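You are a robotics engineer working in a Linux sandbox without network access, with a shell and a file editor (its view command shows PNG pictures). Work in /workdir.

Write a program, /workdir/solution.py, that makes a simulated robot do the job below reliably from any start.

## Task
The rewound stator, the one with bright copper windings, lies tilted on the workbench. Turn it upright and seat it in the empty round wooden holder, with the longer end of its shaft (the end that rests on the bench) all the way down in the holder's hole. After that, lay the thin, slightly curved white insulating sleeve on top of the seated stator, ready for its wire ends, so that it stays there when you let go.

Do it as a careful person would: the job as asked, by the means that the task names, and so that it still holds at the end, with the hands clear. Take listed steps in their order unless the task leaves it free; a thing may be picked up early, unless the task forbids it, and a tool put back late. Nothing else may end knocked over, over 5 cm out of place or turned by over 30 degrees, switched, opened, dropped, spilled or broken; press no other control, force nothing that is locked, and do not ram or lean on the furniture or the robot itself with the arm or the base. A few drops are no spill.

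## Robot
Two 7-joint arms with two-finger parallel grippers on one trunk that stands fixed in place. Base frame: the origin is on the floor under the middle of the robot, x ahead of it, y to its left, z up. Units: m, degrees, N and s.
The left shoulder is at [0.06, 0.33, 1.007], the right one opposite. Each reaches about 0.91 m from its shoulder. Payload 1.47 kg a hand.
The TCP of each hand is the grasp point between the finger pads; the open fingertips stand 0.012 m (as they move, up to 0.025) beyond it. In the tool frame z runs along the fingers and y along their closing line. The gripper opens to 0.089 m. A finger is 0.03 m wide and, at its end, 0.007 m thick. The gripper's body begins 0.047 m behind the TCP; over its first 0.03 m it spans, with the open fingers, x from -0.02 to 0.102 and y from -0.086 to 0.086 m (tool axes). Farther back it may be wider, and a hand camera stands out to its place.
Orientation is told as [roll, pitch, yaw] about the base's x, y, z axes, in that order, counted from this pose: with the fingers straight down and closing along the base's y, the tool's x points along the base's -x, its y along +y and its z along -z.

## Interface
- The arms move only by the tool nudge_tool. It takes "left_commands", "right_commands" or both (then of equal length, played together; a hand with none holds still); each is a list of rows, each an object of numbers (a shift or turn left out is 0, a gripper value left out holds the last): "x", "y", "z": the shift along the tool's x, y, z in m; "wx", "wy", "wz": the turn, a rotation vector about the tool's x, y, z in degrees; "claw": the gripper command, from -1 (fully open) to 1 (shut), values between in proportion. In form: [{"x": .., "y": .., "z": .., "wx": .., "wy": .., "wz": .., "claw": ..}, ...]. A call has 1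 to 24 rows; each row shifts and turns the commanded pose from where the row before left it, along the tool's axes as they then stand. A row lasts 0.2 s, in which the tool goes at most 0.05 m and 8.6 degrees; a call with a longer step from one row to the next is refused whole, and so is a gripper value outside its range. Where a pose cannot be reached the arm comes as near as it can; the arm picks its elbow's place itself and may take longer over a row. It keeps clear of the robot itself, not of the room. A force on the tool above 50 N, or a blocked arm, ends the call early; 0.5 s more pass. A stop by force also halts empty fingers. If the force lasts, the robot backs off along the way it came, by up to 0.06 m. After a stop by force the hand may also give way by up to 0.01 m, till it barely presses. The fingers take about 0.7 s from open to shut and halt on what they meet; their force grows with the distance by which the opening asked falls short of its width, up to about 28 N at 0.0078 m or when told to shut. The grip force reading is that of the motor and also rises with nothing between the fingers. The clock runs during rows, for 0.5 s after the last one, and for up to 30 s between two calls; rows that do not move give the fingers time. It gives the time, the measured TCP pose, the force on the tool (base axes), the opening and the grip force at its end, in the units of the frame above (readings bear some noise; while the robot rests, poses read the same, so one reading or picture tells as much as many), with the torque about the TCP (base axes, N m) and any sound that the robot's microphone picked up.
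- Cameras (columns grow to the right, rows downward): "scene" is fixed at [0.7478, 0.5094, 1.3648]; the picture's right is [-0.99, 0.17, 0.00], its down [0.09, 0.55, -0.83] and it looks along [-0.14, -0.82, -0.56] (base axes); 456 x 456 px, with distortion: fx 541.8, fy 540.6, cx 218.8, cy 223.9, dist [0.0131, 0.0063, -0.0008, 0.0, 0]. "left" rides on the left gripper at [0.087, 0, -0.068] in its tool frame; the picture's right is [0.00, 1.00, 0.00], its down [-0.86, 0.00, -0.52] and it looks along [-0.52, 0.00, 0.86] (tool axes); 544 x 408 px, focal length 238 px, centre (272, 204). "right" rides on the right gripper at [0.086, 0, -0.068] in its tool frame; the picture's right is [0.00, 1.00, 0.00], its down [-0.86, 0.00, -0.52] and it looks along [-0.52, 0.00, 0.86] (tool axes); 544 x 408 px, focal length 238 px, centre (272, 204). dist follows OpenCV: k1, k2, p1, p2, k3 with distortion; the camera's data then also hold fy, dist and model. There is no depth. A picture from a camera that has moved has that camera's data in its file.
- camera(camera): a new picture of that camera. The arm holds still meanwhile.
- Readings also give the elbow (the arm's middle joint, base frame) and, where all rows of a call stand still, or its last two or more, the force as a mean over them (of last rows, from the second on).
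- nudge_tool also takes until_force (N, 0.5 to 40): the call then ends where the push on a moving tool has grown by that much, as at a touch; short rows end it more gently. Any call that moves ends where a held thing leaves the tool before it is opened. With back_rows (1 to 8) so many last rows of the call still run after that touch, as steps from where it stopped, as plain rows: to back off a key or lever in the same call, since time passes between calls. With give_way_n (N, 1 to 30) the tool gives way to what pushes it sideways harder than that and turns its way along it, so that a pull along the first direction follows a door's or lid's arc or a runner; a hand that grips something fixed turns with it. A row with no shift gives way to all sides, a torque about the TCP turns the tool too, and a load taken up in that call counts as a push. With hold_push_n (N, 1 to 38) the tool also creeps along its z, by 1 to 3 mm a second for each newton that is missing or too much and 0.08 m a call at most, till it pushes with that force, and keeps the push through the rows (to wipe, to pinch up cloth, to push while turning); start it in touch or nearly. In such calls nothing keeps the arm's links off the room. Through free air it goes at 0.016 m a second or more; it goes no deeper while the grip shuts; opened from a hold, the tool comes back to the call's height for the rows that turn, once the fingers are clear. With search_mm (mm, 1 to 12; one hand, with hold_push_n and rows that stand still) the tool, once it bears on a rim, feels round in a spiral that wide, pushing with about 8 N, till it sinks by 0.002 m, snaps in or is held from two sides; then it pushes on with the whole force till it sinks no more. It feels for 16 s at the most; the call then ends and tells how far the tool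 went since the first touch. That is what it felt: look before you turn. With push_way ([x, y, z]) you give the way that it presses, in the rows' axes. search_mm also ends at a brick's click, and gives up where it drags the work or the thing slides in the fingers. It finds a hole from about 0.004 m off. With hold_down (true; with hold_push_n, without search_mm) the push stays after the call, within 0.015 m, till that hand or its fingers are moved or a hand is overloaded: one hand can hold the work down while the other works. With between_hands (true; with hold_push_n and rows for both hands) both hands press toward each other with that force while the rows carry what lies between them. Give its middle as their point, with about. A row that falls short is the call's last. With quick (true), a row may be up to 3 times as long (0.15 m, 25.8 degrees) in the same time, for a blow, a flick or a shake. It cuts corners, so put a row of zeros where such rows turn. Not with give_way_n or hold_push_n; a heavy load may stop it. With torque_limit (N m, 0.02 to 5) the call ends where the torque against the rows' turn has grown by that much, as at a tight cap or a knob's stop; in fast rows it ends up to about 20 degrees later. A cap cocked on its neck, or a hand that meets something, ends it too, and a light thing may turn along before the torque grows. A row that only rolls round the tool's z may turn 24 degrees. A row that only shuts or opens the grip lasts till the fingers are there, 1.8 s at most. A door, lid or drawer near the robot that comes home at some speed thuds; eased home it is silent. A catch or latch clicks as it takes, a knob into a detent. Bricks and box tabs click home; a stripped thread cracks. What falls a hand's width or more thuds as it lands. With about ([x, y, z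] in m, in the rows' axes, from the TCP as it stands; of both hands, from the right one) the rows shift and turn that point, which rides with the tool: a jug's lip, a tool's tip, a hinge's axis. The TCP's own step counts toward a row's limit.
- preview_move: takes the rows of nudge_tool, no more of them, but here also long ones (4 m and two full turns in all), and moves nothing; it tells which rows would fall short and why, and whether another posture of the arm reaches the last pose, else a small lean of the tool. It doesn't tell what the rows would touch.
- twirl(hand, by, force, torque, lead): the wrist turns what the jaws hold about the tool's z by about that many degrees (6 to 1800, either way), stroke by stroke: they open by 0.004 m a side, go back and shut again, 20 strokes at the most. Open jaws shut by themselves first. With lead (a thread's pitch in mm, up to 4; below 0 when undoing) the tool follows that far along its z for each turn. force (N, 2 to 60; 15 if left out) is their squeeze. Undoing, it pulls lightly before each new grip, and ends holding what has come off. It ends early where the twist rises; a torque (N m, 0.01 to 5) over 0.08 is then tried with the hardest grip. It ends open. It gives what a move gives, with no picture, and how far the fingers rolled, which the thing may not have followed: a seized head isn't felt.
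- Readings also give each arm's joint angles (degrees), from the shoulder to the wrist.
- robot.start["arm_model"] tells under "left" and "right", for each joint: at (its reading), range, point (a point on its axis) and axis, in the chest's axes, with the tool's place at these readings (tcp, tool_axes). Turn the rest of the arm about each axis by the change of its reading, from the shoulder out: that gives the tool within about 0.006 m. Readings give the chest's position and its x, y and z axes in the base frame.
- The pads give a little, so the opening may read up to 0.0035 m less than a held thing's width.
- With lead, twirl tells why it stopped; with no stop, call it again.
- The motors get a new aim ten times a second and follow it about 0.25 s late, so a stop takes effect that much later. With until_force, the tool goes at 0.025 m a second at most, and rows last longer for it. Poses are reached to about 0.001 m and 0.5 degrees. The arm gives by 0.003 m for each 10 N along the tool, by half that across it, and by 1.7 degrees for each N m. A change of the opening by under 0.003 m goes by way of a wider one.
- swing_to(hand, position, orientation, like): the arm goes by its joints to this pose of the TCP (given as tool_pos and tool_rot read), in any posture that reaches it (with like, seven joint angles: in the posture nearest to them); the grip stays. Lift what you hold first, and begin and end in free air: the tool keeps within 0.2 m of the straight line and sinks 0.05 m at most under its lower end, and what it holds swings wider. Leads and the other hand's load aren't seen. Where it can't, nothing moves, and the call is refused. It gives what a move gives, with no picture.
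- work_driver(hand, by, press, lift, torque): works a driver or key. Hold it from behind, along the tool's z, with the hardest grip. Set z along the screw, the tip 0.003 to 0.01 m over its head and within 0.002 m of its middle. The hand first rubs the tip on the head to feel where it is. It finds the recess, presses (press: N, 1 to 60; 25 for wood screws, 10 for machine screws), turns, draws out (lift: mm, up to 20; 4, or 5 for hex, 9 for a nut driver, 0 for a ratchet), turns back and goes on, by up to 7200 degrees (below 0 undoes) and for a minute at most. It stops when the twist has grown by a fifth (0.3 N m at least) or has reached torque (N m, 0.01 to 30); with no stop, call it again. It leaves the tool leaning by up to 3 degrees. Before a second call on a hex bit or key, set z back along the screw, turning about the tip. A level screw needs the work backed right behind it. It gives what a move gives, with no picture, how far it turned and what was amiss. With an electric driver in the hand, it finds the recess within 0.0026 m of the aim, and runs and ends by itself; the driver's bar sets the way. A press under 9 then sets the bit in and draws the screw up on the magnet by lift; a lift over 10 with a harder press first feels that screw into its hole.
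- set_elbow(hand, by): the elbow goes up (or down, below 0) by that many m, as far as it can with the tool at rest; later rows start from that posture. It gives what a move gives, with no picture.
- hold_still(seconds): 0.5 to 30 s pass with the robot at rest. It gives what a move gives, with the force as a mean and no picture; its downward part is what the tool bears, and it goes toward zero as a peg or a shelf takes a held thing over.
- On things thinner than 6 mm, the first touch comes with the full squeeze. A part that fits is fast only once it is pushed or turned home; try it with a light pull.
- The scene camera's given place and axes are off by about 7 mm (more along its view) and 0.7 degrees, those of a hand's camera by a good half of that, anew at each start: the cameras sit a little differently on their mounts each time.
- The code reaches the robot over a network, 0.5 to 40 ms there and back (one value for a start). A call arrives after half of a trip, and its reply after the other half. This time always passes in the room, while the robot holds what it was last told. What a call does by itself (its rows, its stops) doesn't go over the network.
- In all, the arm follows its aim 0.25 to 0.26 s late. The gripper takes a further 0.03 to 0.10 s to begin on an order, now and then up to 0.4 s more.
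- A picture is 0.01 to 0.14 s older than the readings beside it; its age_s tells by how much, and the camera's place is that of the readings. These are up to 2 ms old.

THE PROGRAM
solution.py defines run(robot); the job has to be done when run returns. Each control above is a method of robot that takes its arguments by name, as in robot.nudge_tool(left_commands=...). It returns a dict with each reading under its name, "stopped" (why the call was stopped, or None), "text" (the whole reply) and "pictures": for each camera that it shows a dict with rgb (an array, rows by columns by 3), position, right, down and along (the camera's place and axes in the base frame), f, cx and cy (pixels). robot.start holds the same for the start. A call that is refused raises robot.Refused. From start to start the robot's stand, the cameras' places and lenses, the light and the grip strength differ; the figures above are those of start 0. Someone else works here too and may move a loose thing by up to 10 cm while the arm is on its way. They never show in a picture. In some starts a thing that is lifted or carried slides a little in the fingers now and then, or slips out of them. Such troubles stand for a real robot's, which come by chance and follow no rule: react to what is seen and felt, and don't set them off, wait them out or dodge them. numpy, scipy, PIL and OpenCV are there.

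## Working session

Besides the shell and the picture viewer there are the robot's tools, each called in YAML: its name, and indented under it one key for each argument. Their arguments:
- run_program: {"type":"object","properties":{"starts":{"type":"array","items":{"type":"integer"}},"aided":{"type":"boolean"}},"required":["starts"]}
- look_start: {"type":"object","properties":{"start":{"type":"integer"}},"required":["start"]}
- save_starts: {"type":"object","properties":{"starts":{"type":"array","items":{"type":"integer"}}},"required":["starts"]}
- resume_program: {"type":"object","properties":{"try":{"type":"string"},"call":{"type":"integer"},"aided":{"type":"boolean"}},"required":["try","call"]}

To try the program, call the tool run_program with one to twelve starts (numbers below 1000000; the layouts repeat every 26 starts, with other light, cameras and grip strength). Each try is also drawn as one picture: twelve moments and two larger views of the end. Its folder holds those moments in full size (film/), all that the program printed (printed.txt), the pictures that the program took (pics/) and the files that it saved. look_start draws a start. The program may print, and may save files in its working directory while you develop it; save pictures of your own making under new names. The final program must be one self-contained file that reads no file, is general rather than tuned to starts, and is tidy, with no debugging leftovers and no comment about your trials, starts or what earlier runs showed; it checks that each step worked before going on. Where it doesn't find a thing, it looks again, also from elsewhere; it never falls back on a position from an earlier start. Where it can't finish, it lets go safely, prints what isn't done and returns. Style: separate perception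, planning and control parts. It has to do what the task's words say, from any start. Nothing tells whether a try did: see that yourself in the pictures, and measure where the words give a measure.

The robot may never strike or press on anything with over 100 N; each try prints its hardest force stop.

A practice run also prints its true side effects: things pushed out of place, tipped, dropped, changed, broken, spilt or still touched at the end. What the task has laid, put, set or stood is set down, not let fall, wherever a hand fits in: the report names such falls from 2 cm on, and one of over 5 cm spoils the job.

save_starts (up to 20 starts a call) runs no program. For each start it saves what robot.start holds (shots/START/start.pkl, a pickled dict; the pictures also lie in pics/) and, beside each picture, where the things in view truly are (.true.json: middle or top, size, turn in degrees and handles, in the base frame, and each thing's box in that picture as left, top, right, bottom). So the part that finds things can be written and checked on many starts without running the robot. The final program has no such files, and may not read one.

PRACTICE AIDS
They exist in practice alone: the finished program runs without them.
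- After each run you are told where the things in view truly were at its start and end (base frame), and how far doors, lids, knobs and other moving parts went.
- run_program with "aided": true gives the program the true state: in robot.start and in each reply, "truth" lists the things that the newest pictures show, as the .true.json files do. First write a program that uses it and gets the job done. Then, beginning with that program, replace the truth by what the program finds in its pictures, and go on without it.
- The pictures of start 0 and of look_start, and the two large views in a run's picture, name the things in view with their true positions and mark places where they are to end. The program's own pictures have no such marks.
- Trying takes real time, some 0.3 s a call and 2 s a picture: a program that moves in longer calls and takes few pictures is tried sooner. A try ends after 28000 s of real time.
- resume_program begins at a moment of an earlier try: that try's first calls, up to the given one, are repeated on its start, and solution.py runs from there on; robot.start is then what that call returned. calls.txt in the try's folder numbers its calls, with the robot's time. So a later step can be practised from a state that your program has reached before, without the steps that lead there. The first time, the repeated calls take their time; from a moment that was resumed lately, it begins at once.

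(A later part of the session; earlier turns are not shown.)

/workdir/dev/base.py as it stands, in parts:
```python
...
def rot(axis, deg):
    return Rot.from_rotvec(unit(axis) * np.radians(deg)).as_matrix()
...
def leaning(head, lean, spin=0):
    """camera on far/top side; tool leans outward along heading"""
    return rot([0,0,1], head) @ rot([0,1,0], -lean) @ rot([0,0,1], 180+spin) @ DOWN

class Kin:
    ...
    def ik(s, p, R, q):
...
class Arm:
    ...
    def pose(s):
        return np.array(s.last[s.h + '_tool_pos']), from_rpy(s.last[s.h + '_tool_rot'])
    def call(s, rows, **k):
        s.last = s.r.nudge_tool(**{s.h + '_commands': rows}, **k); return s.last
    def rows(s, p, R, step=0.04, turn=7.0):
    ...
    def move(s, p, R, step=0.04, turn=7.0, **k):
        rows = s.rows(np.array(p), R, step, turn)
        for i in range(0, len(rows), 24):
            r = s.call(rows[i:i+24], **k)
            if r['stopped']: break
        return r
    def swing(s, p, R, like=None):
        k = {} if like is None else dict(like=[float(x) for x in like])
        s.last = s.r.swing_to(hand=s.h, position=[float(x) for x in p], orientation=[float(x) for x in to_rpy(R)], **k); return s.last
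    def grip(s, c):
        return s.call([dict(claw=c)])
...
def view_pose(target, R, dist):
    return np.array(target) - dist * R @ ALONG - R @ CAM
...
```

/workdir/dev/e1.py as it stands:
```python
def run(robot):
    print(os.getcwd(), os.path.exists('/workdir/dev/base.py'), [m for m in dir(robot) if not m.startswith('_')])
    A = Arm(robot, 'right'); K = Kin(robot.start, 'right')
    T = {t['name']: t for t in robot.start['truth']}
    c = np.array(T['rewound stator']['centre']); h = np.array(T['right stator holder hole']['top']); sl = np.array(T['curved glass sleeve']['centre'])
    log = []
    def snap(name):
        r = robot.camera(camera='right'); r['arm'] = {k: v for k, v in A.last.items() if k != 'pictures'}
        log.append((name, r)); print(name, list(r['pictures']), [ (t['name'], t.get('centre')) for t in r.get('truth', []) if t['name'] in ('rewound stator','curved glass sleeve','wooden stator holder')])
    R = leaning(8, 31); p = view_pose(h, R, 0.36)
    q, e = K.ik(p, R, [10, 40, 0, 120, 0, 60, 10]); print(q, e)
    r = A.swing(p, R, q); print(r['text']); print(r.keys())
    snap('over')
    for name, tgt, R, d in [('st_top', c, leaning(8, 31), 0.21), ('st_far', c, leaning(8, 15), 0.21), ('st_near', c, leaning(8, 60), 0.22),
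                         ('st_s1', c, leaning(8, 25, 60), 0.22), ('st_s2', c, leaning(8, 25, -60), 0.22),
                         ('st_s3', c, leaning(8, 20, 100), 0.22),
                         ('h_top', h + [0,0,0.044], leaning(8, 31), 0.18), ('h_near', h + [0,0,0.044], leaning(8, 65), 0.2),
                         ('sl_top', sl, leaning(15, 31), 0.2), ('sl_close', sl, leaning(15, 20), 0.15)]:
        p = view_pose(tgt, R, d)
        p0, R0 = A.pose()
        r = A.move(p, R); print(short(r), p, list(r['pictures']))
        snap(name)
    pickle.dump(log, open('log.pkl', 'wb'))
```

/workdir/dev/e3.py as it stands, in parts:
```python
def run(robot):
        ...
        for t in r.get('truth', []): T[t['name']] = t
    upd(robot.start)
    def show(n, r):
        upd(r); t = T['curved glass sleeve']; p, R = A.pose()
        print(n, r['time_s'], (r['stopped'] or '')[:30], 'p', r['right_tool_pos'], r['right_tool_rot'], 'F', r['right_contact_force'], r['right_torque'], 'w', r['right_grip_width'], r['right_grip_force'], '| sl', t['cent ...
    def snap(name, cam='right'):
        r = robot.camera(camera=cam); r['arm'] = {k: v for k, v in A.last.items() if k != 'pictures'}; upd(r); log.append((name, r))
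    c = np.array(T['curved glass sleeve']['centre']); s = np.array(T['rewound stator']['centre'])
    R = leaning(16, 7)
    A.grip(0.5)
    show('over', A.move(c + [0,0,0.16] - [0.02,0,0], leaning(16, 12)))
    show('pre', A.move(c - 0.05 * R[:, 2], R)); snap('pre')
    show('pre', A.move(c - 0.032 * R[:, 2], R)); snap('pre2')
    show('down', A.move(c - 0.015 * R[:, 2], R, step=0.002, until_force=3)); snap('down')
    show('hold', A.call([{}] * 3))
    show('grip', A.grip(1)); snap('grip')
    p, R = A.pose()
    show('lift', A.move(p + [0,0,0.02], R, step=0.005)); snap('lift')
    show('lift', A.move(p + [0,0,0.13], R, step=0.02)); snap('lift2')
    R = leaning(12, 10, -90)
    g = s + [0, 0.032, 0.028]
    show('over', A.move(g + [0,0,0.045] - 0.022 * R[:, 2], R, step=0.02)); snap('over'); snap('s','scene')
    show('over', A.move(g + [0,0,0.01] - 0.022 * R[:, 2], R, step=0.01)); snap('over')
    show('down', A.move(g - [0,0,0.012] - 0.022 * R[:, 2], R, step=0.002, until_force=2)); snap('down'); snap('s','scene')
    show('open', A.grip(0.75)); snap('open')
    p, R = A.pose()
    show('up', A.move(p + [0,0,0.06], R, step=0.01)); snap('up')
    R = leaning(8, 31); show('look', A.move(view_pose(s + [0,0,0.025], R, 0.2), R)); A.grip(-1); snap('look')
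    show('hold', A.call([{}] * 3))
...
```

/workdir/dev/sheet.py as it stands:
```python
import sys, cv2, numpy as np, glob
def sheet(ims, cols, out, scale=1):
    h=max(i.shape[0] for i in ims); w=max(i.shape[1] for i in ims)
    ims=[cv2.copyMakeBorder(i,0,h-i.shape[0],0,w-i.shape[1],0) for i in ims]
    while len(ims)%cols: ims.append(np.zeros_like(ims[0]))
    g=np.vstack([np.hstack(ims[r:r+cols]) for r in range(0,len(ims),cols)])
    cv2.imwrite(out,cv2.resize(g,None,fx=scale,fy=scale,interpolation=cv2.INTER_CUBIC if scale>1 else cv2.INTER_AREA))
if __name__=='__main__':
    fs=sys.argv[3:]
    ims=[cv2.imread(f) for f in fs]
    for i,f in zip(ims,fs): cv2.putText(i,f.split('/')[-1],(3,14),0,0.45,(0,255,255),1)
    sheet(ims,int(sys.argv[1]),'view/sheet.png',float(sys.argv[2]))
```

resume_program:
  try: "runs/005_start0"
  call: 38
  aided: true

```text
start 0: the program ran to its end; ended at 65 s after 32 calls; force stops 0; side effects: none; picture: runs/006_start0/film.png
truly, at the start (base frame, m): rewound stator middle [0.768, -0.284, 0.799], turned 98.0 degrees; right stator holder hole top [0.775, -0.16, 0.766], turned -90.0 degrees; curved glass sleeve middle [0.739, -0.051, 0.762]; slot paper middle [0.762, 0.101, 0.76], turned -2.0 degrees; paper press lever middle [0.806, 0.1, 0.813], turned to -0.0 degrees (shut 0.0, open 31.0); slot paper middle [0.791, 0.008, 0.76], turned -122.0 degrees; taped mixer shell middle [0.78, 0.251, 0.805], turned -90.0 degrees; slot paper middle [0.822, 0.044, 0.76], turned -102.0 degrees; slot paper press middle [0.841, 0.107, 0.793], turned -90.0 degrees; slot paper middle [0.826, 0.039, 0.761], turned -102.0 degrees; red wire stripper middle [0.809, 0.17, 0.765], turned -142.0 degrees; wooden stator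 holder middle [0.775, -0.16, 0.785], turned -90.0 degrees; red wire stripper handle middle [0.83, 0.159, 0.764], turned to 0.0 degrees (shut 10.0, open -14.0)
truly, at the end (base frame, m): rewound stator middle [0.776, -0.161, 0.827], turned 100.0 degrees; right stator holder hole top [0.775, -0.161, 0.766], turned -90.0 degrees; curved glass sleeve middle [0.74, -0.052, 0.762]; right stator wire end middle [0.749, -0.14, 0.858]; left stator wire end middle [0.758, -0.191, 0.859]; wooden stator holder middle [0.775, -0.161, 0.785], turned -90.0 degrees; steel screw middle [0.834, -0.086, 0.762], turned -172.0 degrees; brass screw middle [0.845, -0.093, 0.762], turned 55.0 degrees; steel screw middle [0.834, -0.076, 0.762], turned 154.0 degrees; steel screw middle [0.852, -0.095, 0.762], turned 60.0 degrees; blue mixer knob middle [0.879, -0.152, 0.77], turned -2.0 degrees; small rubber foot middle [0.841, -0.071, 0.764], turned -90.0 degrees; large rubber foot middle [0.865, -0.105, 0.764], turned -90.0 degrees; medium rubber foot middle [0.863, -0.092, 0.764], turned -90.0 degrees; brass screw middle [0.859, -0.076, 0.762], turned -61.0 degrees; brass screw middle [0.878, -0.094, 0.762], turned 57.0 degrees
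truly, parts that move: paper press lever turns from 0 (shut) to 31 (open) degrees: -0 at the start, -0 to -0 on the way, -0 at the end; red wire stripper handle turns from 10 (shut) to -14 (open) degrees: 0 at the start, 0 to 0 on the way, 0 at the end; fan stand spindle turns from 0 (shut) to 360 (open) degrees: -0 at the start, -0 to -0 on the way, -0 at the end; combination pliers handle turns from -1 (shut) to 28 (open) degrees: -0 at the start, -0 to -0 on the way, -0 at the end
0.737, -0.022, 0.762], [0.751, -0.076, 0.763]] 0.763
grip 45.8  p [0.7347, -0.0532, 0.7884] [-0.2, 6.7, -164.4] F [0.4, -0.3, 0.2] [0.01, 0.01, 0.01] w 0.0001 20.3 | sl [0.74, -0.052, 0.762] [[0.752, -0.077, 0.763], [0.737, -0.024, 0.762], [0.737, -0.024, 0.762], [0.752, -0.077, 0.763]] 0.763
lift 47.4  p [0.7352, -0.0526, 0.8091] [-0.2, 6.8, -164.4] F [0.1, -0.3, 0.7] [0.01, -0.02, -0.02] w 0.0001 20.4 | sl [0.74, -0.052, 0.762] [[0.752, -0.077, 0.763], [0.737, -0.024, 0.762], [0.737, -0.024, 0.762], [0.752, -0.077, 0.763]] 0.763
lift 49.2  p [0.7328, -0.0521, 0.9177] [-0.2, 6.7, -164.3] F [0.2, -0.4, 0.1] [0.0, -0.02, 0.0] w 0.0001 20.6 | sl [0.74, -0.052, 0.762] [[0.752, -0.077, 0.763], [0.737, -0.024, 0.762], [0.737, -0.024, 0.762], [0.752, -0.077, 0.763]] 0.763
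over 52.8  p [0.7741, -0.1307, 0.9222] [-10.1, 0.2, 101.7] F [0.5, -0.1, 1.0] [-0.01, -0.04, 0.0] w 0.0001 20.5 | sl [0.74, -0.052, 0.762] [[0.752, -0.077, 0.763], [0.737, -0.024, 0.762], [0.737, -0.024, 0.762], [0.752, -0.077, 0.763]] 0.763
over 54.3  p [0.7716, -0.1295, 0.8878] [-9.9, 0.2, 102.4] F [0.0, 0.5, -0.1] [-0.02, 0.0, -0.03] w 0.0001 20.3 | sl [0.74, -0.052, 0.762] [[0.752, -0.077, 0.763], [0.737, -0.024, 0.762], [0.737, -0.024, 0.762], [0.752, -0.077, 0.763]] 0.763
down 56.4 stopped in row 8 (right hand): p [0.7717, -0.1295, 0.8776] [-10.0, -0.2, 102.3] F [-0.1, -0.5, 2.3] [-0.02, -0.01, -0.01] w 0.0001 20.4 | sl [0.74, -0.052, 0.762] [[0.752, -0.077, 0.763], [0.737, -0.024, 0.762], [0.737, -0.024, 0.762], [0.752, -0.077, 0.763]] 0.763
open 57.4  p [0.7718, -0.1296, 0.8797] [-10.2, -0.3, 102.4] F [0.9, 0.5, 2.7] [0.02, 0.0, 0.01] w 0.0108 0.0 | sl [0.74, -0.052, 0.762] [[0.752, -0.077, 0.763], [0.737, -0.024, 0.762], [0.737, -0.024, 0.762], [0.752, -0.077, 0.763]] 0.763
up 59.2  p [0.7716, -0.1292, 0.9371] [-10.1, -0.2, 102.3] F [0.6, -0.1, -1.1] [-0.05, -0.01, -0.02] w 0.0108 0.1 | sl [0.74, -0.052, 0.762] [[0.752, -0.077, 0.763], [0.737, -0.024, 0.762], [0.737, -0.024, 0.762], [0.752, -0.077, 0.763]] 0.763
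look 62.4  p [0.7379, -0.1663, 0.9515] [0.0, 31.0, -172.2] F [-0.5, 0.2, 1.3] [0.01, 0.04, 0.04] w 0.0108 0.1 | sl [0.74, -0.052, 0.762] [[0.752, -0.077, 0.763], [0.737, -0.024, 0.762], [0.737, -0.024, 0.762], [0.752, -0.077, 0.763]] 0.763
hold 65.2  p [0.7377, -0.1661, 0.9511] [0.0, 30.9, -172.1] F [0.4, 0.1, -0.5] [0.05, -0.02, -0.03] w 0.0886 0.1 | sl [0.74, -0.052, 0.762] [[0.752, -0.077, 0.763], [0.737, -0.024, 0.762], [0.737, -0.024, 0.762], [0.752, -0.077, 0.763]] 0.763
```

```bash
cd /workdir; head -6 runs/006_start0/printed.txt | cut -c1-260; python3 dev/sheet.py 4 0.8 $(ls runs/006_start0/pics/*.png | tail -n 13 | sed -n '2p;3p;4p;8p;9p;10p;11p;13p')
```

```text
over 40.3  p [0.7178, -0.0545, 0.922] [0.5, 12.4, -163.8] F [0.2, -0.9, 0.0] [0.06, 0.04, 0.05] w 0.0218 0.0 | sl [0.739, -0.051, 0.762] [[0.751, -0.076, 0.763], [0.736, -0.023, 0.762], [0.736, -0.023, 0.762], [0.751, -0.076, 0.763]] 0.763
pre 41.5  p [0.734, -0.0472, 0.8153] [-0.3, 7.1, -163.8] F [0.7, 1.5, 1.0] [-0.13, 0.02, -0.02] w 0.0218 0.0 | sl [0.739, -0.051, 0.762] [[0.751, -0.076, 0.763], [0.736, -0.023, 0.762], [0.736, -0.023, 0.762], [0.751, -0.076, 0.763]] 0.763
pre 42.2  p [0.7347, -0.053, 0.7899] [-0.2, 6.8, -163.8] F [-0.1, 0.3, -0.1] [-0.03, 0.04, 0.0] w 0.0218 0.1 | sl [0.74, -0.05, 0.762] [[0.751, -0.076, 0.763], [0.736, -0.023, 0.762], [0.736, -0.023, 0.762], [0.751, -0.076, 0.763]] 0.763
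down 43.5 stopped in row 3 (right hand): p [0.7349, -0.0526, 0.7887] [-0.2, 6.7, -164.4] F [-0.2, 0.3, 1.1] [0.05, -0.04, 0.01] w 0.0218 0.4 | sl [0.74, -0.05, 0.762] [[0.751, -0.076, 0.763], [0.737, -0.022, 0.762], [0.737, -0.022, 0.762], [0.751, -0.076, 0.76
hold 44.6  p [0.7349, -0.0526, 0.7887] [-0.2, 6.7, -164.4] F [0.1, 0.7, 1.4] [0.01, 0.0, -0.01] w 0.0218 0.0 | sl [0.74, -0.05, 0.762] [[0.751, -0.076, 0.763], [0.737, -0.022, 0.762], [0.737, -0.022, 0.762], [0.751, -0.076, 0.763]] 0.763
grip 45.8  p [0.7347, -0.0532, 0.7884] [-0.2, 6.7, -164.4] F [0.4, -0.3, 0.2] [0.01, 0.01, 0.01] w 0.0001 20.3 | sl [0.74, -0.052, 0.762] [[0.752, -0.077, 0.763], [0.737, -0.024, 0.762], [0.737, -0.024, 0.762], [0.752, -0.077, 0.763]] 0.763
```

View /workdir/view/sheet.png

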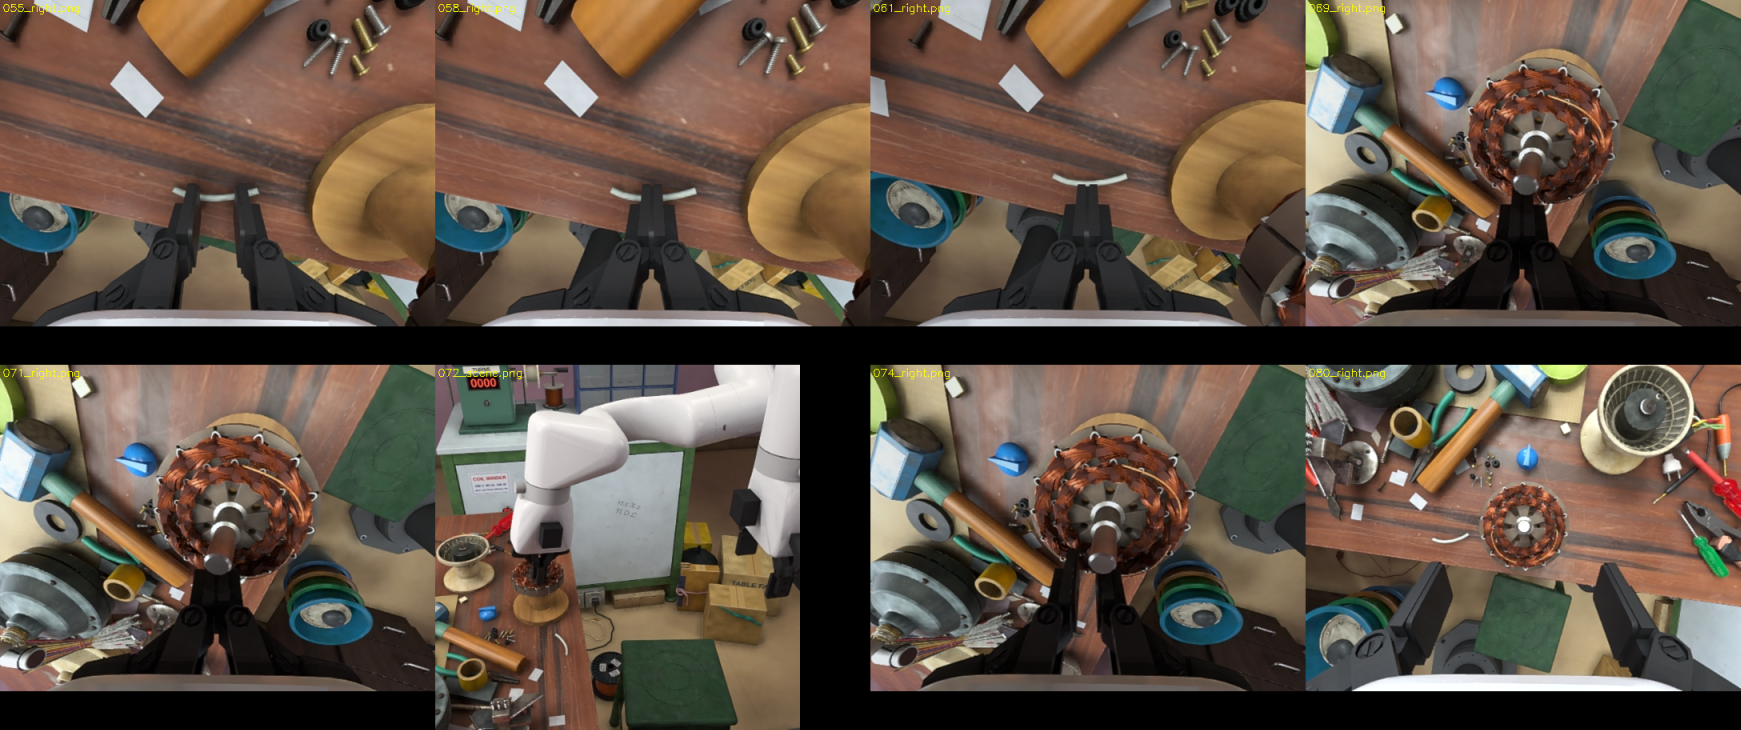

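```bash
cd /workdir; python3 - <<'E'
s=open('dev/base.py').read()
s=s.replace("rows = s.rows(np.array(p), R, step, turn)\n","rows = s.rows(np.array(p), R, step, turn) + ([] if k else [{}, {}])\n")
open('dev/base.py','w').write(s)
s=open('dev/e3.py').read()
s=s.replace("R = leaning(16, 7)","R = leaning(16, 8, -90)").replace("leaning(16, 12)","leaning(16, 12, -90)").replace("A.grip(0.5)","A.grip(0.6)")
s=s.replace("R = leaning(12, 10, -90)","R = leaning(12, 10, -180)").replace("g = s + [0, 0.032, 0.028]","g = s + rot([0,0,1],12) @ [0.006, -0.03, 0.028]")
s=s.replace("R = leaning(12, 10, -180)","R = leaning(12, 10, 0)").replace("[0.006, -0.03, 0.028]","[0.0, 0.03, 0.028]")
s=s.replace("t['corners'], t['top_z']","t['top_z']")
open('dev/e3.py','w').write(s)
E
cat dev/base.py dev/e3.py > solution.py
```

```text
(no output)
```

resume_program:
  try: "runs/005_start0"
  call: 38
  aided: true

```text
start 0: the program ran to its end; ended at 68 s after 32 calls; force stops 0; side effects: none; picture: runs/007_start0/film.png
truly, at the start (base frame, m): rewound stator middle [0.768, -0.284, 0.799], turned 98.0 degrees; right stator holder hole top [0.775, -0.16, 0.766], turned -90.0 degrees; curved glass sleeve middle [0.739, -0.051, 0.762]; slot paper middle [0.762, 0.101, 0.76], turned -2.0 degrees; paper press lever middle [0.806, 0.1, 0.813], turned to -0.0 degrees (shut 0.0, open 31.0); slot paper middle [0.791, 0.008, 0.76], turned -122.0 degrees; taped mixer shell middle [0.78, 0.251, 0.805], turned -90.0 degrees; slot paper middle [0.822, 0.044, 0.76], turned -102.0 degrees; slot paper press middle [0.841, 0.107, 0.793], turned -90.0 degrees; slot paper middle [0.826, 0.039, 0.761], turned -102.0 degrees; red wire stripper middle [0.809, 0.17, 0.765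], turned -142.0 degrees; wooden stator holder middle [0.775, -0.16, 0.785], turned -90.0 degrees; red wire stripper handle middle [0.83, 0.159, 0.764], turned to 0.0 degrees (shut 10.0, open -14.0)
truly, at the end (base frame, m): rewound stator middle [0.776, -0.161, 0.827], turned 100.0 degrees; right stator holder hole top [0.775, -0.161, 0.766], turned -90.0 degrees; curved glass sleeve middle [0.739, -0.051, 0.762]; left stator wire end middle [0.758, -0.191, 0.859]; right stator wire end middle [0.75, -0.141, 0.856]; wooden stator holder middle [0.775, -0.161, 0.785], turned -90.0 degrees; steel screw middle [0.834, -0.086, 0.762], turned -172.0 degrees; brass screw middle [0.845, -0.093, 0.762], turned 55.0 degrees; steel screw middle [0.834, -0.076, 0.762], turned 154.0 degrees; steel screw middle [0.852, -0.095, 0.762], turned 60.0 degrees; blue mixer knob middle [0.879, -0.152, 0.77], turned -2.0 degrees; small rubber foot middle [0.841, -0.071, 0.764], turned -90.0 degrees; large rubber foot middle [0.865, -0.105, 0.764], turned -90.0 degrees; medium rubber foot middle [0.863, -0.092, 0.764], turned -90.0 degrees; brass screw middle [0.859, -0.076, 0.762], turned -61.0 degrees; brass screw middle [0.878, -0.094, 0.762], turned 57.0 degrees
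truly, parts that move: paper press lever turns from 0 (shut) to 31 (open) degrees: -0 at the start, -0 to -0 on the way, -0 at the end; red wire stripper handle turns from 10 (shut) to -14 (open) degrees: 0 at the start, 0 to 0 on the way, 0 at the end
over 42.7  p [0.7185, -0.0517, 0.9221] [-12.2, 0.3, 106.4] F [0.4, -0.1, -1.0] [0.02, 0.01, 0.04] w 0.018 0.0 | sl [0.739, -0.051, 0.762] 0.763
pre 44.2  p [0.7322, -0.052, 0.8108] [-8.0, -0.1, 106.0] F [-0.5, -0.9, -0.3] [0.03, -0.04, 0.03] w 0.018 0.0 | sl [0.739, -0.051, 0.762] 0.763
pre 45.4  p [0.7355, -0.0517, 0.7938] [-8.0, -0.1, 106.0] F [0.9, -0.1, -0.7] [-0.02, 0.0, -0.02] w 0.018 0.0 | sl [0.739, -0.051, 0.762] 0.763
down 47.0 stopped in row 5 (right hand): p [0.7363, -0.0519, 0.7897] [-8.0, 0.1, 105.9] F [-0.6, -0.1, -0.3] [-0.06, -0.04, -0.05] w 0.018 0.0 | sl [0.739, -0.051, 0.762] 0.763
hold 48.2  p [0.7363, -0.052, 0.7898] [-8.0, 0.0, 105.9] F [-0.1, 0.6, 0.3] [-0.09, -0.01, -0.01] w 0.018 0.0 | sl [0.739, -0.051, 0.762] 0.763
grip 49.2  p [0.7353, -0.0526, 0.7894] [-8.0, 0.1, 105.9] F [0.1, 0.2, 0.4] [-0.01, 0.0, 0.02] w 0.0 21.5 | sl [0.739, -0.051, 0.762] 0.763
lift 51.2  p [0.7351, -0.0513, 0.8099] [-8.0, 0.0, 105.9] F [-0.4, -0.9, -0.4] [0.0, 0.0, 0.01] w 0.0 21.3 | sl [0.739, -0.051, 0.762] 0.763
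lift 53.4  p [0.7343, -0.0529, 0.9199] [-8.0, 0.0, 106.0] F [-0.1, 1.1, 0.3] [0.0, 0.03, -0.01] w 0.0 21.0 | sl [0.739, -0.051, 0.762] 0.763
over 57.0  p [0.7673, -0.1327, 0.9212] [0.1, 9.9, -168.1] F [0.4, -0.4, -0.3] [0.03, -0.02, -0.02] w 0.0 21.9 | sl [0.739, -0.051, 0.762] 0.763
over 58.8  p [0.7653, -0.1324, 0.8868] [0.1, 9.9, -168.1] F [-0.7, -0.2, -0.1] [-0.02, 0.01, -0.03] w 0.0 21.9 | sl [0.739, -0.051, 0.762] 0.763
down 60.6 stopped in row 6 (right hand): p [0.7652, -0.1322, 0.8819] [0.0, 10.1, -168.1] F [0.6, 0.0, 1.5] [0.0, 0.01, 0.0] w 0.0 21.5 | sl [0.739, -0.051, 0.762] 0.763
open 61.6  p [0.7652, -0.1323, 0.8814] [0.1, 10.1, -168.1] F [-0.2, -0.1, 0.6] [-0.06, -0.02, -0.02] w 0.0107 0.1 | sl [0.739, -0.051, 0.762] 0.763
up 64.0  p [0.7654, -0.1329, 0.9411] [0.1, 10.1, -168.1] F [0.3, 0.7, 0.3] [-0.01, -0.02, -0.02] w 0.0107 0.0 | sl [0.739, -0.051, 0.762] 0.763
look 65.8  p [0.7383, -0.1663, 0.9492] [-0.1, 31.0, -171.9] F [0.4, -0.8, -0.3] [-0.01, -0.01, 0.02] w 0.0107 0.1 | sl [0.739, -0.051, 0.762] 0.763
hold 68.3  p [0.7384, -0.1664, 0.9491] [-0.1, 31.0, -171.9] F [0.0, 0.4, -0.2] [-0.01, 0.02, 0.0] w 0.089 0.1 | sl [0.739, -0.051, 0.762] 0.763
```

```bash
cd /workdir; cat > dev/e4.py <<'E'
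def run(robot):
    A = Arm(robot, 'right')
    A.last = robot.hold_still(seconds=0.5)
    T = {}
    log = []
    def upd(r):
        for t in r.get('truth', []): T[t['name']] = t
    upd(robot.start)
    def show(n, r):
        upd(r); t = T['curved glass sleeve']; p, R = A.pose()
        print(n, r['time_s'], (r['stopped'] or '')[:30], 'p', r['right_tool_pos'], r['right_tool_rot'], 'F', r['right_contact_force'], r['right_torque'], 'w', r['right_grip_width'], r['right_grip_force'], '| sl', t['centre'], t['top_z'])
    def snap(name, cam='right'):
        r = robot.camera(camera=cam); r['arm'] = {k: v for k, v in A.last.items() if k != 'pictures'}; upd(r); log.append((name, r))
    c = np.array(T['curved glass sleeve']['centre']); s = np.array(T['rewound stator']['centre'])
    R = leaning(16, 8, -90)
    A.grip(0.6)
    show('over', A.move(c + [0,0,0.16] - [0.02,0,0], leaning(16, 12, -90)))
    show('pre', A.move(c - 0.05 * R[:, 2], R)); snap('pre')
    show('pre', A.move(c - 0.032 * R[:, 2], R)); snap('pre2')
    for i in range(12):
        r = A.call([dict(z=0.001)] + [{}] * 4); show('step', r)
        if r['right_contact_force'][2] > 4: break
    snap('down')
    show('grip', A.grip(1)); snap('grip')
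    p, R = A.pose()
    show('lift', A.move(p + [0,0,0.02], R, step=0.005)); snap('lift')
    show('lift', A.move(p + [0,0,0.13], R, step=0.02)); snap('lift2')
    R = leaning(12, 10, 0)
    g = s + rot([0,0,1],12) @ [0.0, -0.03, 0.028]
    show('over', A.move(g + [0,0,0.045] - 0.022 * R[:, 2], R, step=0.02)); snap('over'); snap('s','scene')
    show('over', A.move(g + [0,0,0.01] - 0.022 * R[:, 2], R, step=0.01)); snap('over')
    show('down', A.move(g - [0,0,0.012] - 0.022 * R[:, 2], R, step=0.002, until_force=2)); snap('down'); snap('s','scene')
    show('open', A.grip(0.75)); snap('open')
    p, R = A.pose()
    show('up', A.move(p + [0,0,0.06], R, step=0.01)); snap('up')
    R = leaning(8, 31); show('look', A.move(view_pose(s + [0,0,0.025], R, 0.2), R)); A.grip(-1); snap('look')
    show('hold', A.call([{}] * 3))
    pickle.dump(log, open('log.pkl', 'wb'))
E
cat dev/base.py dev/e4.py > solution.py
```

```text
(no output)
```

resume_program:
  try: "runs/005_start0"
  call: 38
  aided: true

```text
start 0: the program ran to its end; ended at 79 s after 39 calls; force stops 0; side effects: none; picture: runs/008_start0/film.png
truly, at the start (base frame, m): rewound stator middle [0.768, -0.284, 0.799], turned 98.0 degrees; right stator holder hole top [0.775, -0.16, 0.766], turned -90.0 degrees; curved glass sleeve middle [0.739, -0.051, 0.762]; slot paper middle [0.762, 0.101, 0.76], turned -2.0 degrees; paper press lever middle [0.806, 0.1, 0.813], turned to -0.0 degrees (shut 0.0, open 31.0); slot paper middle [0.791, 0.008, 0.76], turned -122.0 degrees; taped mixer shell middle [0.78, 0.251, 0.805], turned -90.0 degrees; slot paper middle [0.822, 0.044, 0.76], turned -102.0 degrees; slot paper press middle [0.841, 0.107, 0.793], turned -90.0 degrees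; slot paper middle [0.826, 0.039, 0.761], turned -102.0 degrees; red wire stripper middle [0.809, 0.17, 0.765], turned -142.0 degrees; wooden stator holder middle [0.775, -0.16, 0.785], turned -90.0 degrees; red wire stripper handle middle [0.83, 0.159, 0.764], turned to 0.0 degrees (shut 10.0, open -14.0)
truly, at the end (base frame, m): rewound stator middle [0.776, -0.161, 0.827], turned 100.0 degrees; right stator holder hole top [0.776, -0.161, 0.766], turned -90.0 degrees; curved glass sleeve middle [0.74, -0.05, 0.762]; right stator wire end middle [0.749, -0.14, 0.857]; left stator wire end middle [0.758, -0.189, 0.855]; wooden stator holder middle [0.776, -0.161, 0.785], turned -90.0 degrees; steel screw middle [0.834, -0.086, 0.762], turned -172.0 degrees; brass screw middle [0.845, -0.093, 0.762], turned 55.0 degrees; steel screw middle [0.834, -0.076, 0.762], turned 154.0 degrees; steel screw middle [0.852, -0.095, 0.762], turned 60.0 degrees; blue mixer knob middle [0.879, -0.152, 0.77], turned -2.0 degrees; small rubber foot middle [0.841, -0.071, 0.764], turned -90.0 degrees; large rubber foot middle [0.865, -0.105, 0.764], turned -90.0 degrees; medium rubber foot middle [0.863, -0.092, 0.764], turned -90.0 degrees; brass screw middle [0.859, -0.076, 0.762], turned -61.0 degrees; brass screw middle [0.878, -0.094, 0.762], turned 57.0 degrees
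truly, parts that move: paper press lever turns from 0 (shut) to 31 (open) degrees: -0 at the start, -0 to -0 on the way, -0 at the end; red wire stripper handle turns from 10 (shut) to -14 (open) degrees: 0 at the start, 0 to 0 on the way, 0 at the end; fan stand spindle turns from 0 (shut) to 360 (open) degrees: -0 at the start, -0 to -0 on the way, -0 at the end
3
step 50.3  p [0.7351, -0.0514, 0.7902] [-8.0, 0.3, 105.9] F [0.1, 0.3, 0.1] [0.01, 0.0, 0.02] w 0.018 0.0 | sl [0.739, -0.051, 0.762] 0.763
step 51.9  p [0.7351, -0.0516, 0.7894] [-8.0, 0.3, 105.9] F [0.6, 1.0, -0.1] [0.0, -0.02, -0.04] w 0.018 0.1 | sl [0.739, -0.051, 0.762] 0.763
step 53.4  p [0.735, -0.0515, 0.7888] [-8.0, 0.5, 105.9] F [-1.2, 0.2, 0.8] [-0.11, -0.06, -0.03] w 0.018 0.0 | sl [0.739, -0.051, 0.762] 0.763
step 55.0  p [0.7348, -0.0515, 0.7884] [-8.0, 0.6, 105.8] F [-1.1, -0.1, 2.4] [-0.22, -0.07, 0.01] w 0.018 0.3 | sl [0.739, -0.051, 0.762] 0.763
step 56.5  p [0.7347, -0.0516, 0.7883] [-8.0, 0.7, 105.8] F [-0.7, 0.1, 1.6] [-0.22, -0.05, 0.0] w 0.018 0.1 | sl [0.739, -0.051, 0.762] 0.763
step 58.0  p [0.7359, -0.0515, 0.7881] [-8.1, 1.0, 105.7] F [-1.2, 0.3, 3.6] [-0.38, -0.13, -0.11] w 0.018 0.0 | sl [0.739, -0.051, 0.762] 0.763
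step 59.6  p [0.7349, -0.0512, 0.7876] [-8.1, 1.0, 105.7] F [-0.6, 0.1, 4.4] [-0.41, -0.08, -0.14] w 0.018 0.0 | sl [0.739, -0.051, 0.762] 0.763
grip 60.6  p [0.7352, -0.0512, 0.7879] [-8.1, 0.9, 105.7] F [-1.6, 0.3, 4.6] [-0.43, -0.18, -0.16] w 0.0004 27.2 | sl [0.741, -0.05, 0.762] 0.763
lift 62.1 stopped in row 5 (right hand): p [0.7352, -0.0521, 0.7965] [-8.0, 0.1, 105.9] F [-0.8, 0.8, 0.5] [0.03, 0.01, 0.01] w 0.0003 22.0 | sl [0.74, -0.05, 0.762] 0.763
lift 64.5  p [0.7353, -0.0525, 0.9177] [-8.0, 0.9, 105.9] F [-0.3, 0.1, -1.0] [-0.01, 0.0, -0.01] w 0.0003 21.3 | sl [0.74, -0.05, 0.762] 0.763
over 68.1  p [0.7782, -0.1883, 0.9224] [0.0, 10.0, -168.2] F [-0.8, 0.7, -0.9] [0.0, 0.02, -0.03] w 0.0003 21.6 | sl [0.74, -0.05, 0.762] 0.763
over 69.9  p [0.7788, -0.1906, 0.8859] [0.0, 10.0, -168.2] F [0.3, 0.2, -0.5] [-0.02, 0.0, 0.01] w 0.0003 21.4 | sl [0.74, -0.05, 0.762] 0.763
down 71.5 stopped in row 5 (right hand): p [0.7786, -0.1911, 0.8822] [0.1, 10.1, -167.8] F [1.6, 1.1, 1.4] [0.0, 0.02, -0.04] w 0.0003 21.7 | sl [0.74, -0.05, 0.762] 0.763
open 72.5  p [0.7785, -0.1915, 0.8818] [0.1, 10.1, -167.9] F [0.2, 0.5, -0.1] [-0.03, -0.01, -0.03] w 0.0107 0.0 | sl [0.74, -0.05, 0.762] 0.763
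up 74.8  p [0.7792, -0.1922, 0.9415] [0.0, 10.1, -167.8] F [-0.2, -0.2, -0.1] [0.0, -0.01, 0.01] w 0.0107 0.1 | sl [0.74, -0.05, 0.762] 0.763
look 76.5  p [0.7381, -0.1661, 0.95] [-0.1, 30.8, -171.9] F [0.3, 0.2, -0.1] [-0.04, -0.01, 0.0] w 0.0107 0.1 | sl [0.74, -0.05, 0.762] 0.763
hold 79.1  p [0.7381, -0.1661, 0.9499] [-0.1, 30.7, -171.9] F [1.1, -0.1, 0.3] [0.02, -0.02, 0.01] w 0.089 0.1 | sl [0.74, -0.05, 0.762] 0.763
```

```bash
cd /workdir; sed -i 's/leaning(16, 8, -90)/leaning(16, 8, 90)/; s/leaning(16, 12, -90)/leaning(16, 12, 90)/; s/c - 0.032 \* R/c - 0.028 * R/' dev/e4.py; cat dev/base.py dev/e4.py > solution.py
```

```text
(no output)
```

resume_program:
  try: "runs/005_start0"
  call: 38
  aided: true

```text
start 0: the program ran to its end; ended at 75 s after 36 calls; force stops 0; side effects: none; picture: runs/009_start0/film.png
truly, at the start (base frame, m): rewound stator middle [0.768, -0.284, 0.799], turned 98.0 degrees; right stator holder hole top [0.775, -0.16, 0.766], turned -90.0 degrees; curved glass sleeve middle [0.739, -0.051, 0.762]; slot paper middle [0.762, 0.101, 0.76], turned -2.0 degrees; paper press lever middle [0.806, 0.1, 0.813], turned to -0.0 degrees (shut 0.0, open 31.0); slot paper middle [0.791, 0.008, 0.76], turned -122.0 degrees; taped mixer shell middle [0.78, 0.251, 0.805], turned -90.0 degrees; slot paper middle [0.822, 0.044, 0.76], turned -102.0 degrees; slot paper press middle [0.841, 0.107, 0.793], turned -90.0 degrees; slot paper middle [0.826, 0.039, 0.761], turned -102.0 degrees; red wire stripper middle [0.809, 0.17, 0.765], turned -142.0 degrees; wooden stator holder middle [0.775, -0.16, 0.785], turned -90.0 degrees; red wire stripper handle middle [0.83, 0.159, 0.764], turned to 0.0 degrees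 (shut 10.0, open -14.0)
truly, at the end (base frame, m): rewound stator middle [0.776, -0.161, 0.827], turned 100.0 degrees; right stator holder hole top [0.775, -0.161, 0.766], turned -90.0 degrees; curved glass sleeve middle [0.783, -0.192, 0.855]; right stator wire end middle [0.749, -0.14, 0.859]; left stator wire end middle [0.757, -0.192, 0.856]; wooden stator holder middle [0.775, -0.161, 0.785], turned -90.0 degrees; steel screw middle [0.834, -0.086, 0.762], turned -172.0 degrees; brass screw middle [0.845, -0.093, 0.762], turned 55.0 degrees; steel screw middle [0.834, -0.076, 0.762], turned 154.0 degrees; steel screw middle [0.852, -0.095, 0.762], turned 60.0 degrees; blue mixer knob middle [0.879, -0.152, 0.77], turned -2.0 degrees; small rubber foot middle [0.841, -0.071, 0.764], turned -90.0 degrees; large rubber foot middle [0.865, -0.105, 0.764], turned -90.0 degrees; medium rubber foot middle [0.863, -0.092, 0.764], turned -90.0 degrees; brass screw middle [0.859, -0.076, 0.762], turned -61.0 degrees; brass screw middle [0.878, -0.094, 0.762], turned 57.0 degrees
truly, parts that move: paper press lever turns from 0 (shut) to 31 (open) degrees: -0 at the start, -0 to -0 on the way, -0 at the end; red wire stripper handle turns from 10 (shut) to -14 (open) degrees: 0 at the start, 0 to 0 on the way, 0 at the end; fan stand spindle turns from 0 (shut) to 360 (open) degrees: -0 at the start, -0 to -0 on the way, -0 at the end
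9, -0.051, 0.762] 0.763
pre 45.9  p [0.7352, -0.0507, 0.7893] [7.8, 0.0, -74.1] F [0.9, -0.1, -0.7] [-0.02, 0.0, -0.02] w 0.018 0.0 | sl [0.739, -0.051, 0.762] 0.763
step 47.5  p [0.7355, -0.051, 0.7883] [7.8, 0.0, -74.1] F [-0.3, -0.3, -1.0] [0.01, 0.01, 0.01] w 0.018 0.1 | sl [0.739, -0.051, 0.762] 0.763
step 49.0  p [0.7355, -0.0508, 0.7873] [7.8, 0.0, -74.1] F [0.1, 0.3, -0.2] [-0.02, 0.01, 0.01] w 0.018 0.0 | sl [0.739, -0.051, 0.762] 0.763
step 50.6  p [0.7355, -0.0508, 0.7868] [7.8, 0.0, -74.1] F [0.2, 0.3, 1.2] [0.0, 0.01, 0.03] w 0.018 0.0 | sl [0.739, -0.051, 0.762] 0.763
step 52.1  p [0.7355, -0.0508, 0.7868] [7.8, 0.0, -74.1] F [-0.3, -0.3, 2.6] [0.0, 0.06, 0.0] w 0.018 0.1 | sl [0.739, -0.051, 0.762] 0.763
step 53.6  p [0.7355, -0.0508, 0.7868] [7.8, 0.0, -74.1] F [-0.3, -0.1, 3.2] [-0.03, 0.06, -0.03] w 0.018 0.0 | sl [0.739, -0.051, 0.762] 0.763
step 55.2  p [0.7355, -0.0508, 0.7868] [7.9, 0.1, -74.1] F [-1.1, 0.6, 4.4] [-0.01, 0.07, -0.02] w 0.018 0.1 | sl [0.739, -0.051, 0.762] 0.763
grip 56.2  p [0.7354, -0.0509, 0.7855] [7.9, 0.0, -74.1] F [-0.8, 0.2, 4.1] [-0.03, 0.01, -0.01] w 0.0031 27.7 | sl [0.739, -0.051, 0.762] 0.763
lift 58.2  p [0.7346, -0.051, 0.8036] [7.9, 0.1, -74.1] F [-0.5, -0.1, 0.0] [0.02, -0.01, 0.06] w 0.0031 27.5 | sl [0.738, -0.051, 0.779] 0.78
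lift 60.4  p [0.7355, -0.051, 0.9161] [8.0, -0.4, -74.1] F [0.6, -0.4, 0.3] [0.03, 0.03, -0.01] w 0.0031 28.1 | sl [0.739, -0.051, 0.891] 0.892
over 64.2  p [0.7782, -0.1904, 0.9212] [-0.4, 10.0, -168.0] F [-0.6, 0.5, -0.2] [-0.02, -0.01, -0.03] w 0.0031 28.0 | sl [0.781, -0.189, 0.897] 0.9
over 66.1  p [0.7781, -0.1916, 0.8866] [0.3, 10.1, -167.9] F [0.9, 0.8, -0.2] [0.0, -0.02, -0.01] w 0.0031 27.9 | sl [0.782, -0.191, 0.862] 0.866
down 67.6 stopped in row 4 (right hand): p [0.7793, -0.1922, 0.8825] [0.3, 10.1, -167.9] F [-0.3, 0.3, 0.8] [-0.05, 0.01, -0.04] w 0.0031 28.3 | sl [0.783, -0.192, 0.859] 0.862
open 68.6  p [0.7787, -0.1914, 0.882] [0.3, 10.1, -167.9] F [0.3, -0.1, 0.5] [-0.03, 0.01, -0.01] w 0.0115 0.1 | sl [0.783, -0.192, 0.855] 0.857
up 70.8  p [0.7796, -0.1911, 0.942] [0.1, 9.8, -168.0] F [-0.4, 0.0, 0.4] [0.01, 0.03, -0.01] w 0.0115 0.0 | sl [0.783, -0.192, 0.855] 0.857
look 72.6  p [0.7378, -0.1657, 0.9496] [-0.1, 31.0, -171.9] F [-0.2, -0.3, -0.1] [0.0, 0.0, -0.01] w 0.0115 0.1 | sl [0.783, -0.192, 0.855] 0.857
hold 75.2  p [0.7379, -0.1658, 0.9496] [-0.1, 31.0, -171.9] F [-0.5, -0.3, -0.1] [0.02, -0.02, -0.02] w 0.0887 0.1 | sl [0.783, -0.192, 0.855] 0.857
```

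```bash
cd /workdir; python3 dev/sheet.py 4 0.8 $(ls runs/009_start0/pics/*.png | tail -n 13 | sed -n '2p;4p;6p;8p;10p;11p;12p;13p')
```

```text
(no output)
```

View /workdir/view/sheet.png

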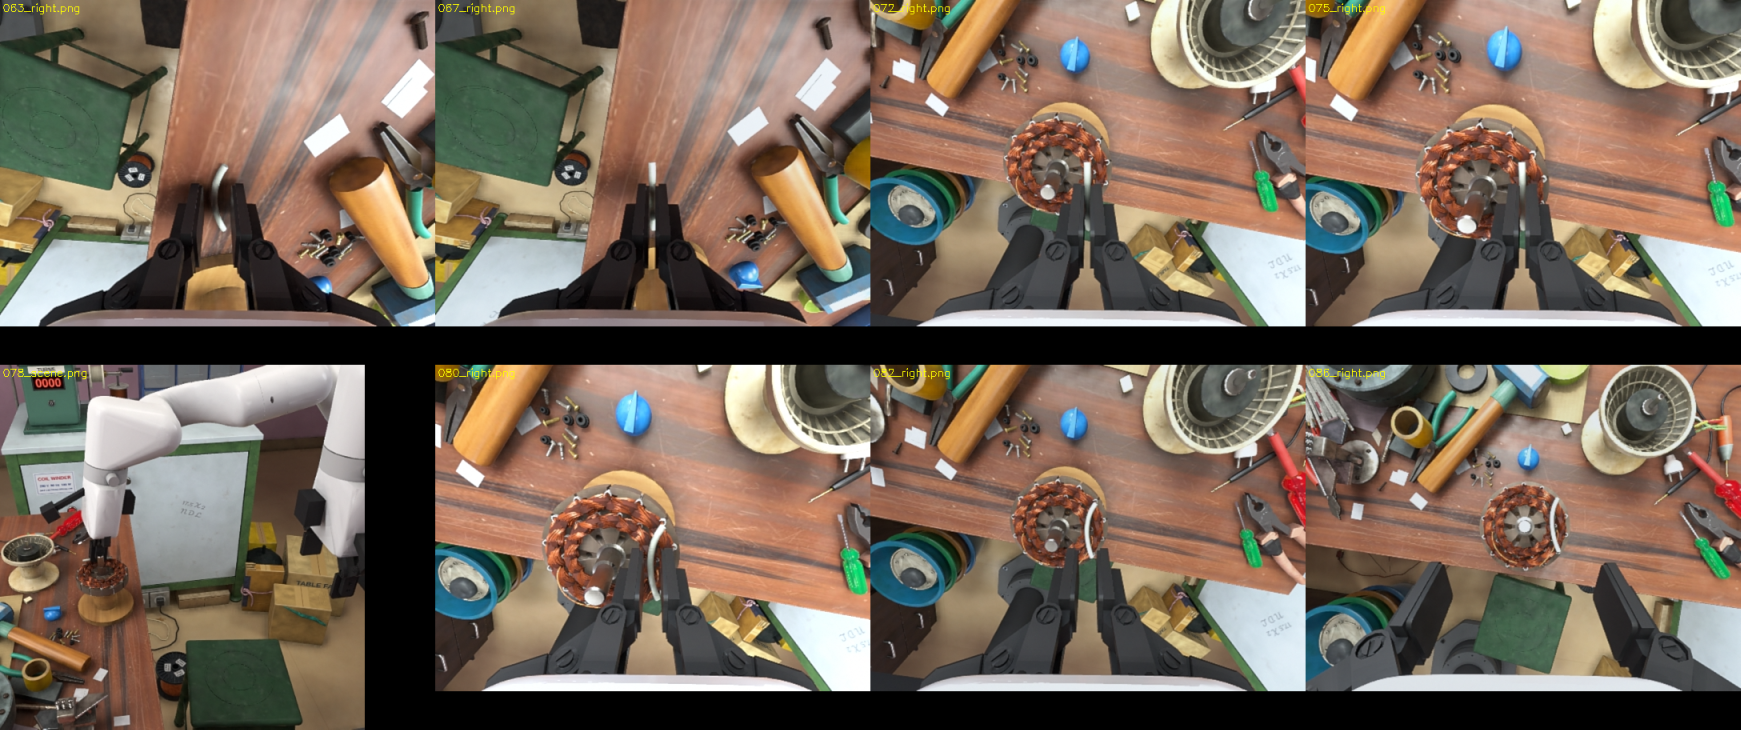

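```bash
cd /workdir; cat > dev/e5.py <<'E'
def run(robot):
    log = []; out = open('out.txt', 'w')
    try: go(robot, log, out)
    finally: pickle.dump((robot.start, log), open('log.pkl', 'wb')); out.close()
def go(robot, log, out):
    A = Arm(robot, 'right'); K = Kin(robot.start, 'right'); L = Arm(robot, 'left')
    T = {}
    def upd(r):
        for t in r.get('truth', []): T[t['name']] = t
    upd(robot.start)
    def st():
        t = T['rewound stator']
        return np.array(t['centre']), rot([0,0,1], t['yaw'] - 90) @ rot([0,1,0], t['tilt']) @ [0,0,1]
    def hole(): return np.array(T['right stator holder hole']['top'])
    def show(n, r):
        upd(r); t = T['rewound stator']; p, R = A.pose()
        print(n, r['time_s'], (r['stopped'] or '')[:90], 'p', r['right_tool_pos'], 'F', r['right_contact_force'], 'w', r['right_grip_width'], '| st', t['centre'], t['yaw'], t['tilt'], 'inhand', (1000 * R.T @ (st()[0] - p)).round(1), 'H', hole()[:2], 'SL', T['curved glass sleeve']['centre'], [l for l in r['text'].split('\n') if not l.startswith(('left','right','chest','time','stopped'))], file=out)
        return r
    def snap(name, cam='right'):
        r = robot.camera(camera=cam); r['arm'] = {k: v for k, v in A.last.items() if k != 'pictures'}; upd(r); log.append((name, r))
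    p, R = L.pose(); L.move([0.36, 0.33, 1.12], R)
    R = leaning(15, 31); p = view_pose([0.70, -0.15, 0.76], R, 0.45)
    q, e = K.ik(p, R, [10, 40, 0, 120, 0, 60, 10])
    show('swing', A.swing(p, R, q)); A.call([{}]); snap('s1')
    for n, R, d in [('s2', leaning(10, 30, 60), 0.3), ('s3', leaning(10, 60), 0.28), ('s4', leaning(10, 30, -60), 0.3)]:
        show(n, A.move(view_pose((st()[0] + hole()) / 2, R, d), R)); snap(n)
    R = leaning(12, 31); show('h', A.move(view_pose(hole() + [0, 0, 0.044], R, 0.2), R)); snap('h')
    for i in range(3):
        c, a = st(); head = np.degrees(np.arctan2(a[1], a[0]))
        R = leaning(head, 31); show('top', A.move(view_pose(c, R, 0.21), R)); snap('top')
        if np.linalg.norm(st()[0] - c) > 0.003: continue
        R = leaning(head, 30); g = c + 0.054 * a + R[:, 2] * -0.006
        show('pre', A.move(g - 0.05 * R[:, 2], R)); snap('pre')
        if np.linalg.norm(st()[0] - c) < 0.003: break
    show('at', A.move(g, R, step=0.015)); snap('at')
    show('grip', A.grip(1)); snap('grip')
    def lost(): return A.last['right_grip_width'] < 0.008
    def after():
        A.call([{}] * 10); show('lost', A.last); snap('lost'); snap('lost_s', 'scene')
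        p, R = A.pose(); A.move(p + [0,0,0.08], R); A.grip(-1)
        R = leaning(10, 31); show('look', A.move(view_pose(st()[0] * [1,1,0] + [0,0,0.8], R, 0.25), R)); snap('lostlook')
    p, R = A.pose()
    show('lift', A.move(p + [0, 0, 0.008], R, step=0.004)); snap('lift')
    c, a = st(); p, R = A.pose(); tip = c - 0.061 * a
    w = np.cross(a, [0, 0, 1]); ang = np.degrees(np.arcsin(np.linalg.norm(w)))
    for k in range(1, 3):
        Q = rot(w, ang * k / 2)
        show('turn', A.move(tip + [0.02*k,0,0] + Q @ (p - tip), Q @ R, step=0.01, turn=4))
        if lost(): return after()
    snap('turn')
    p, R = A.pose()
    show('up', A.move(p + [0, 0, 0.055], R, step=0.012)); snap('up')
    if lost(): return after()
    c, a = st(); p, R = A.pose(); tip = c - 0.061 * a
    show('over', A.move(p + hole() + [0, 0, 0.058] - tip, R, step=0.015)); snap('over'); snap('over_s', 'scene')
    if lost(): return after()
    for i in range(4):
        c, a = st(); p, R = A.pose(); tip = c - 0.061 * a
        show('over', A.move(p + hole() + [0, 0, 0.048] - tip, R, step=0.015))
        if lost(): return after()
        p, R = A.pose()
        show('down', A.move(p - [0, 0, 0.06], R, step=0.004, until_force=8)); snap('down')
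        if st()[0][2] < 0.83: break
    show('open', A.grip(0)); snap('open')
    p, R = A.pose()
    show('back', A.move(p + [-0.01,0,0.05], R, step=0.015)); snap('back')
    R = leaning(8, 31); show('look', A.move(view_pose(hole() + [0,0,0.085], R, 0.22), R)); A.grip(-1); snap('look')
    sl = lambda: np.array(T['curved glass sleeve']['centre'])
    R = leaning(16, 20, 90); show('slv', A.move(view_pose(sl(), R, 0.24), R)); snap('slv')
    A.grip(0.6)
    for i in range(3):
        c = sl(); cs = np.array(T['curved glass sleeve']['corners']); d = cs[np.argmax(np.linalg.norm(cs - cs[0], axis=1))] - cs[0]
        hd = np.degrees(np.arctan2(d[1], d[0])) % 180 - 90
        for lean in range(6, 30, 2):
            R = leaning(20, lean, 90 + hd - 20)
            if K.ik(c - 0.025 * R[:, 2], R, A.last['right_joint angles'])[1] < 3e-4: break
        show('pre%d' % lean, A.move(c - 0.07 * R[:, 2], R)); snap('spre')
        if np.linalg.norm(sl() - c) > 0.003: continue
        show('pre', A.move(c - 0.03 * R[:, 2], R))
        show('down', A.move(c - 0.015 * R[:, 2], R, step=0.002, until_force=4))
        show('grip', A.grip(1)); snap('sgrip')
        p, R = A.pose()
        show('lift', A.move(p + [0,0,0.02], R, step=0.005)); snap('slift')
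        if A.last['right_grip_width'] > 0.0015: break
        A.grip(0.6)
    show('lift', A.move(p + [0,0,0.135], R, step=0.02))
    R = leaning(12, 10, 0); s = st()[0]
    g = s + rot([0,0,1],12) @ [0.0, -0.028, 0.028]
    show('over', A.move(g + [0,0,0.045] - 0.022 * R[:, 2], R, step=0.02)); snap('sover')
    show('down', A.move(g - [0,0,0.012] - 0.022 * R[:, 2], R, step=0.003, until_force=3)); snap('sdown')
    show('open', A.grip(0.75))
    p, R = A.pose()
    show('up', A.move(p + [0,0,0.06], R, step=0.01))
    R = leaning(8, 31); show('look', A.move(view_pose(s + [0,0,0.025], R, 0.22), R)); A.grip(-1); snap('end')
E
cat dev/base.py dev/e5.py > solution.py
```

```text
(no output)
```

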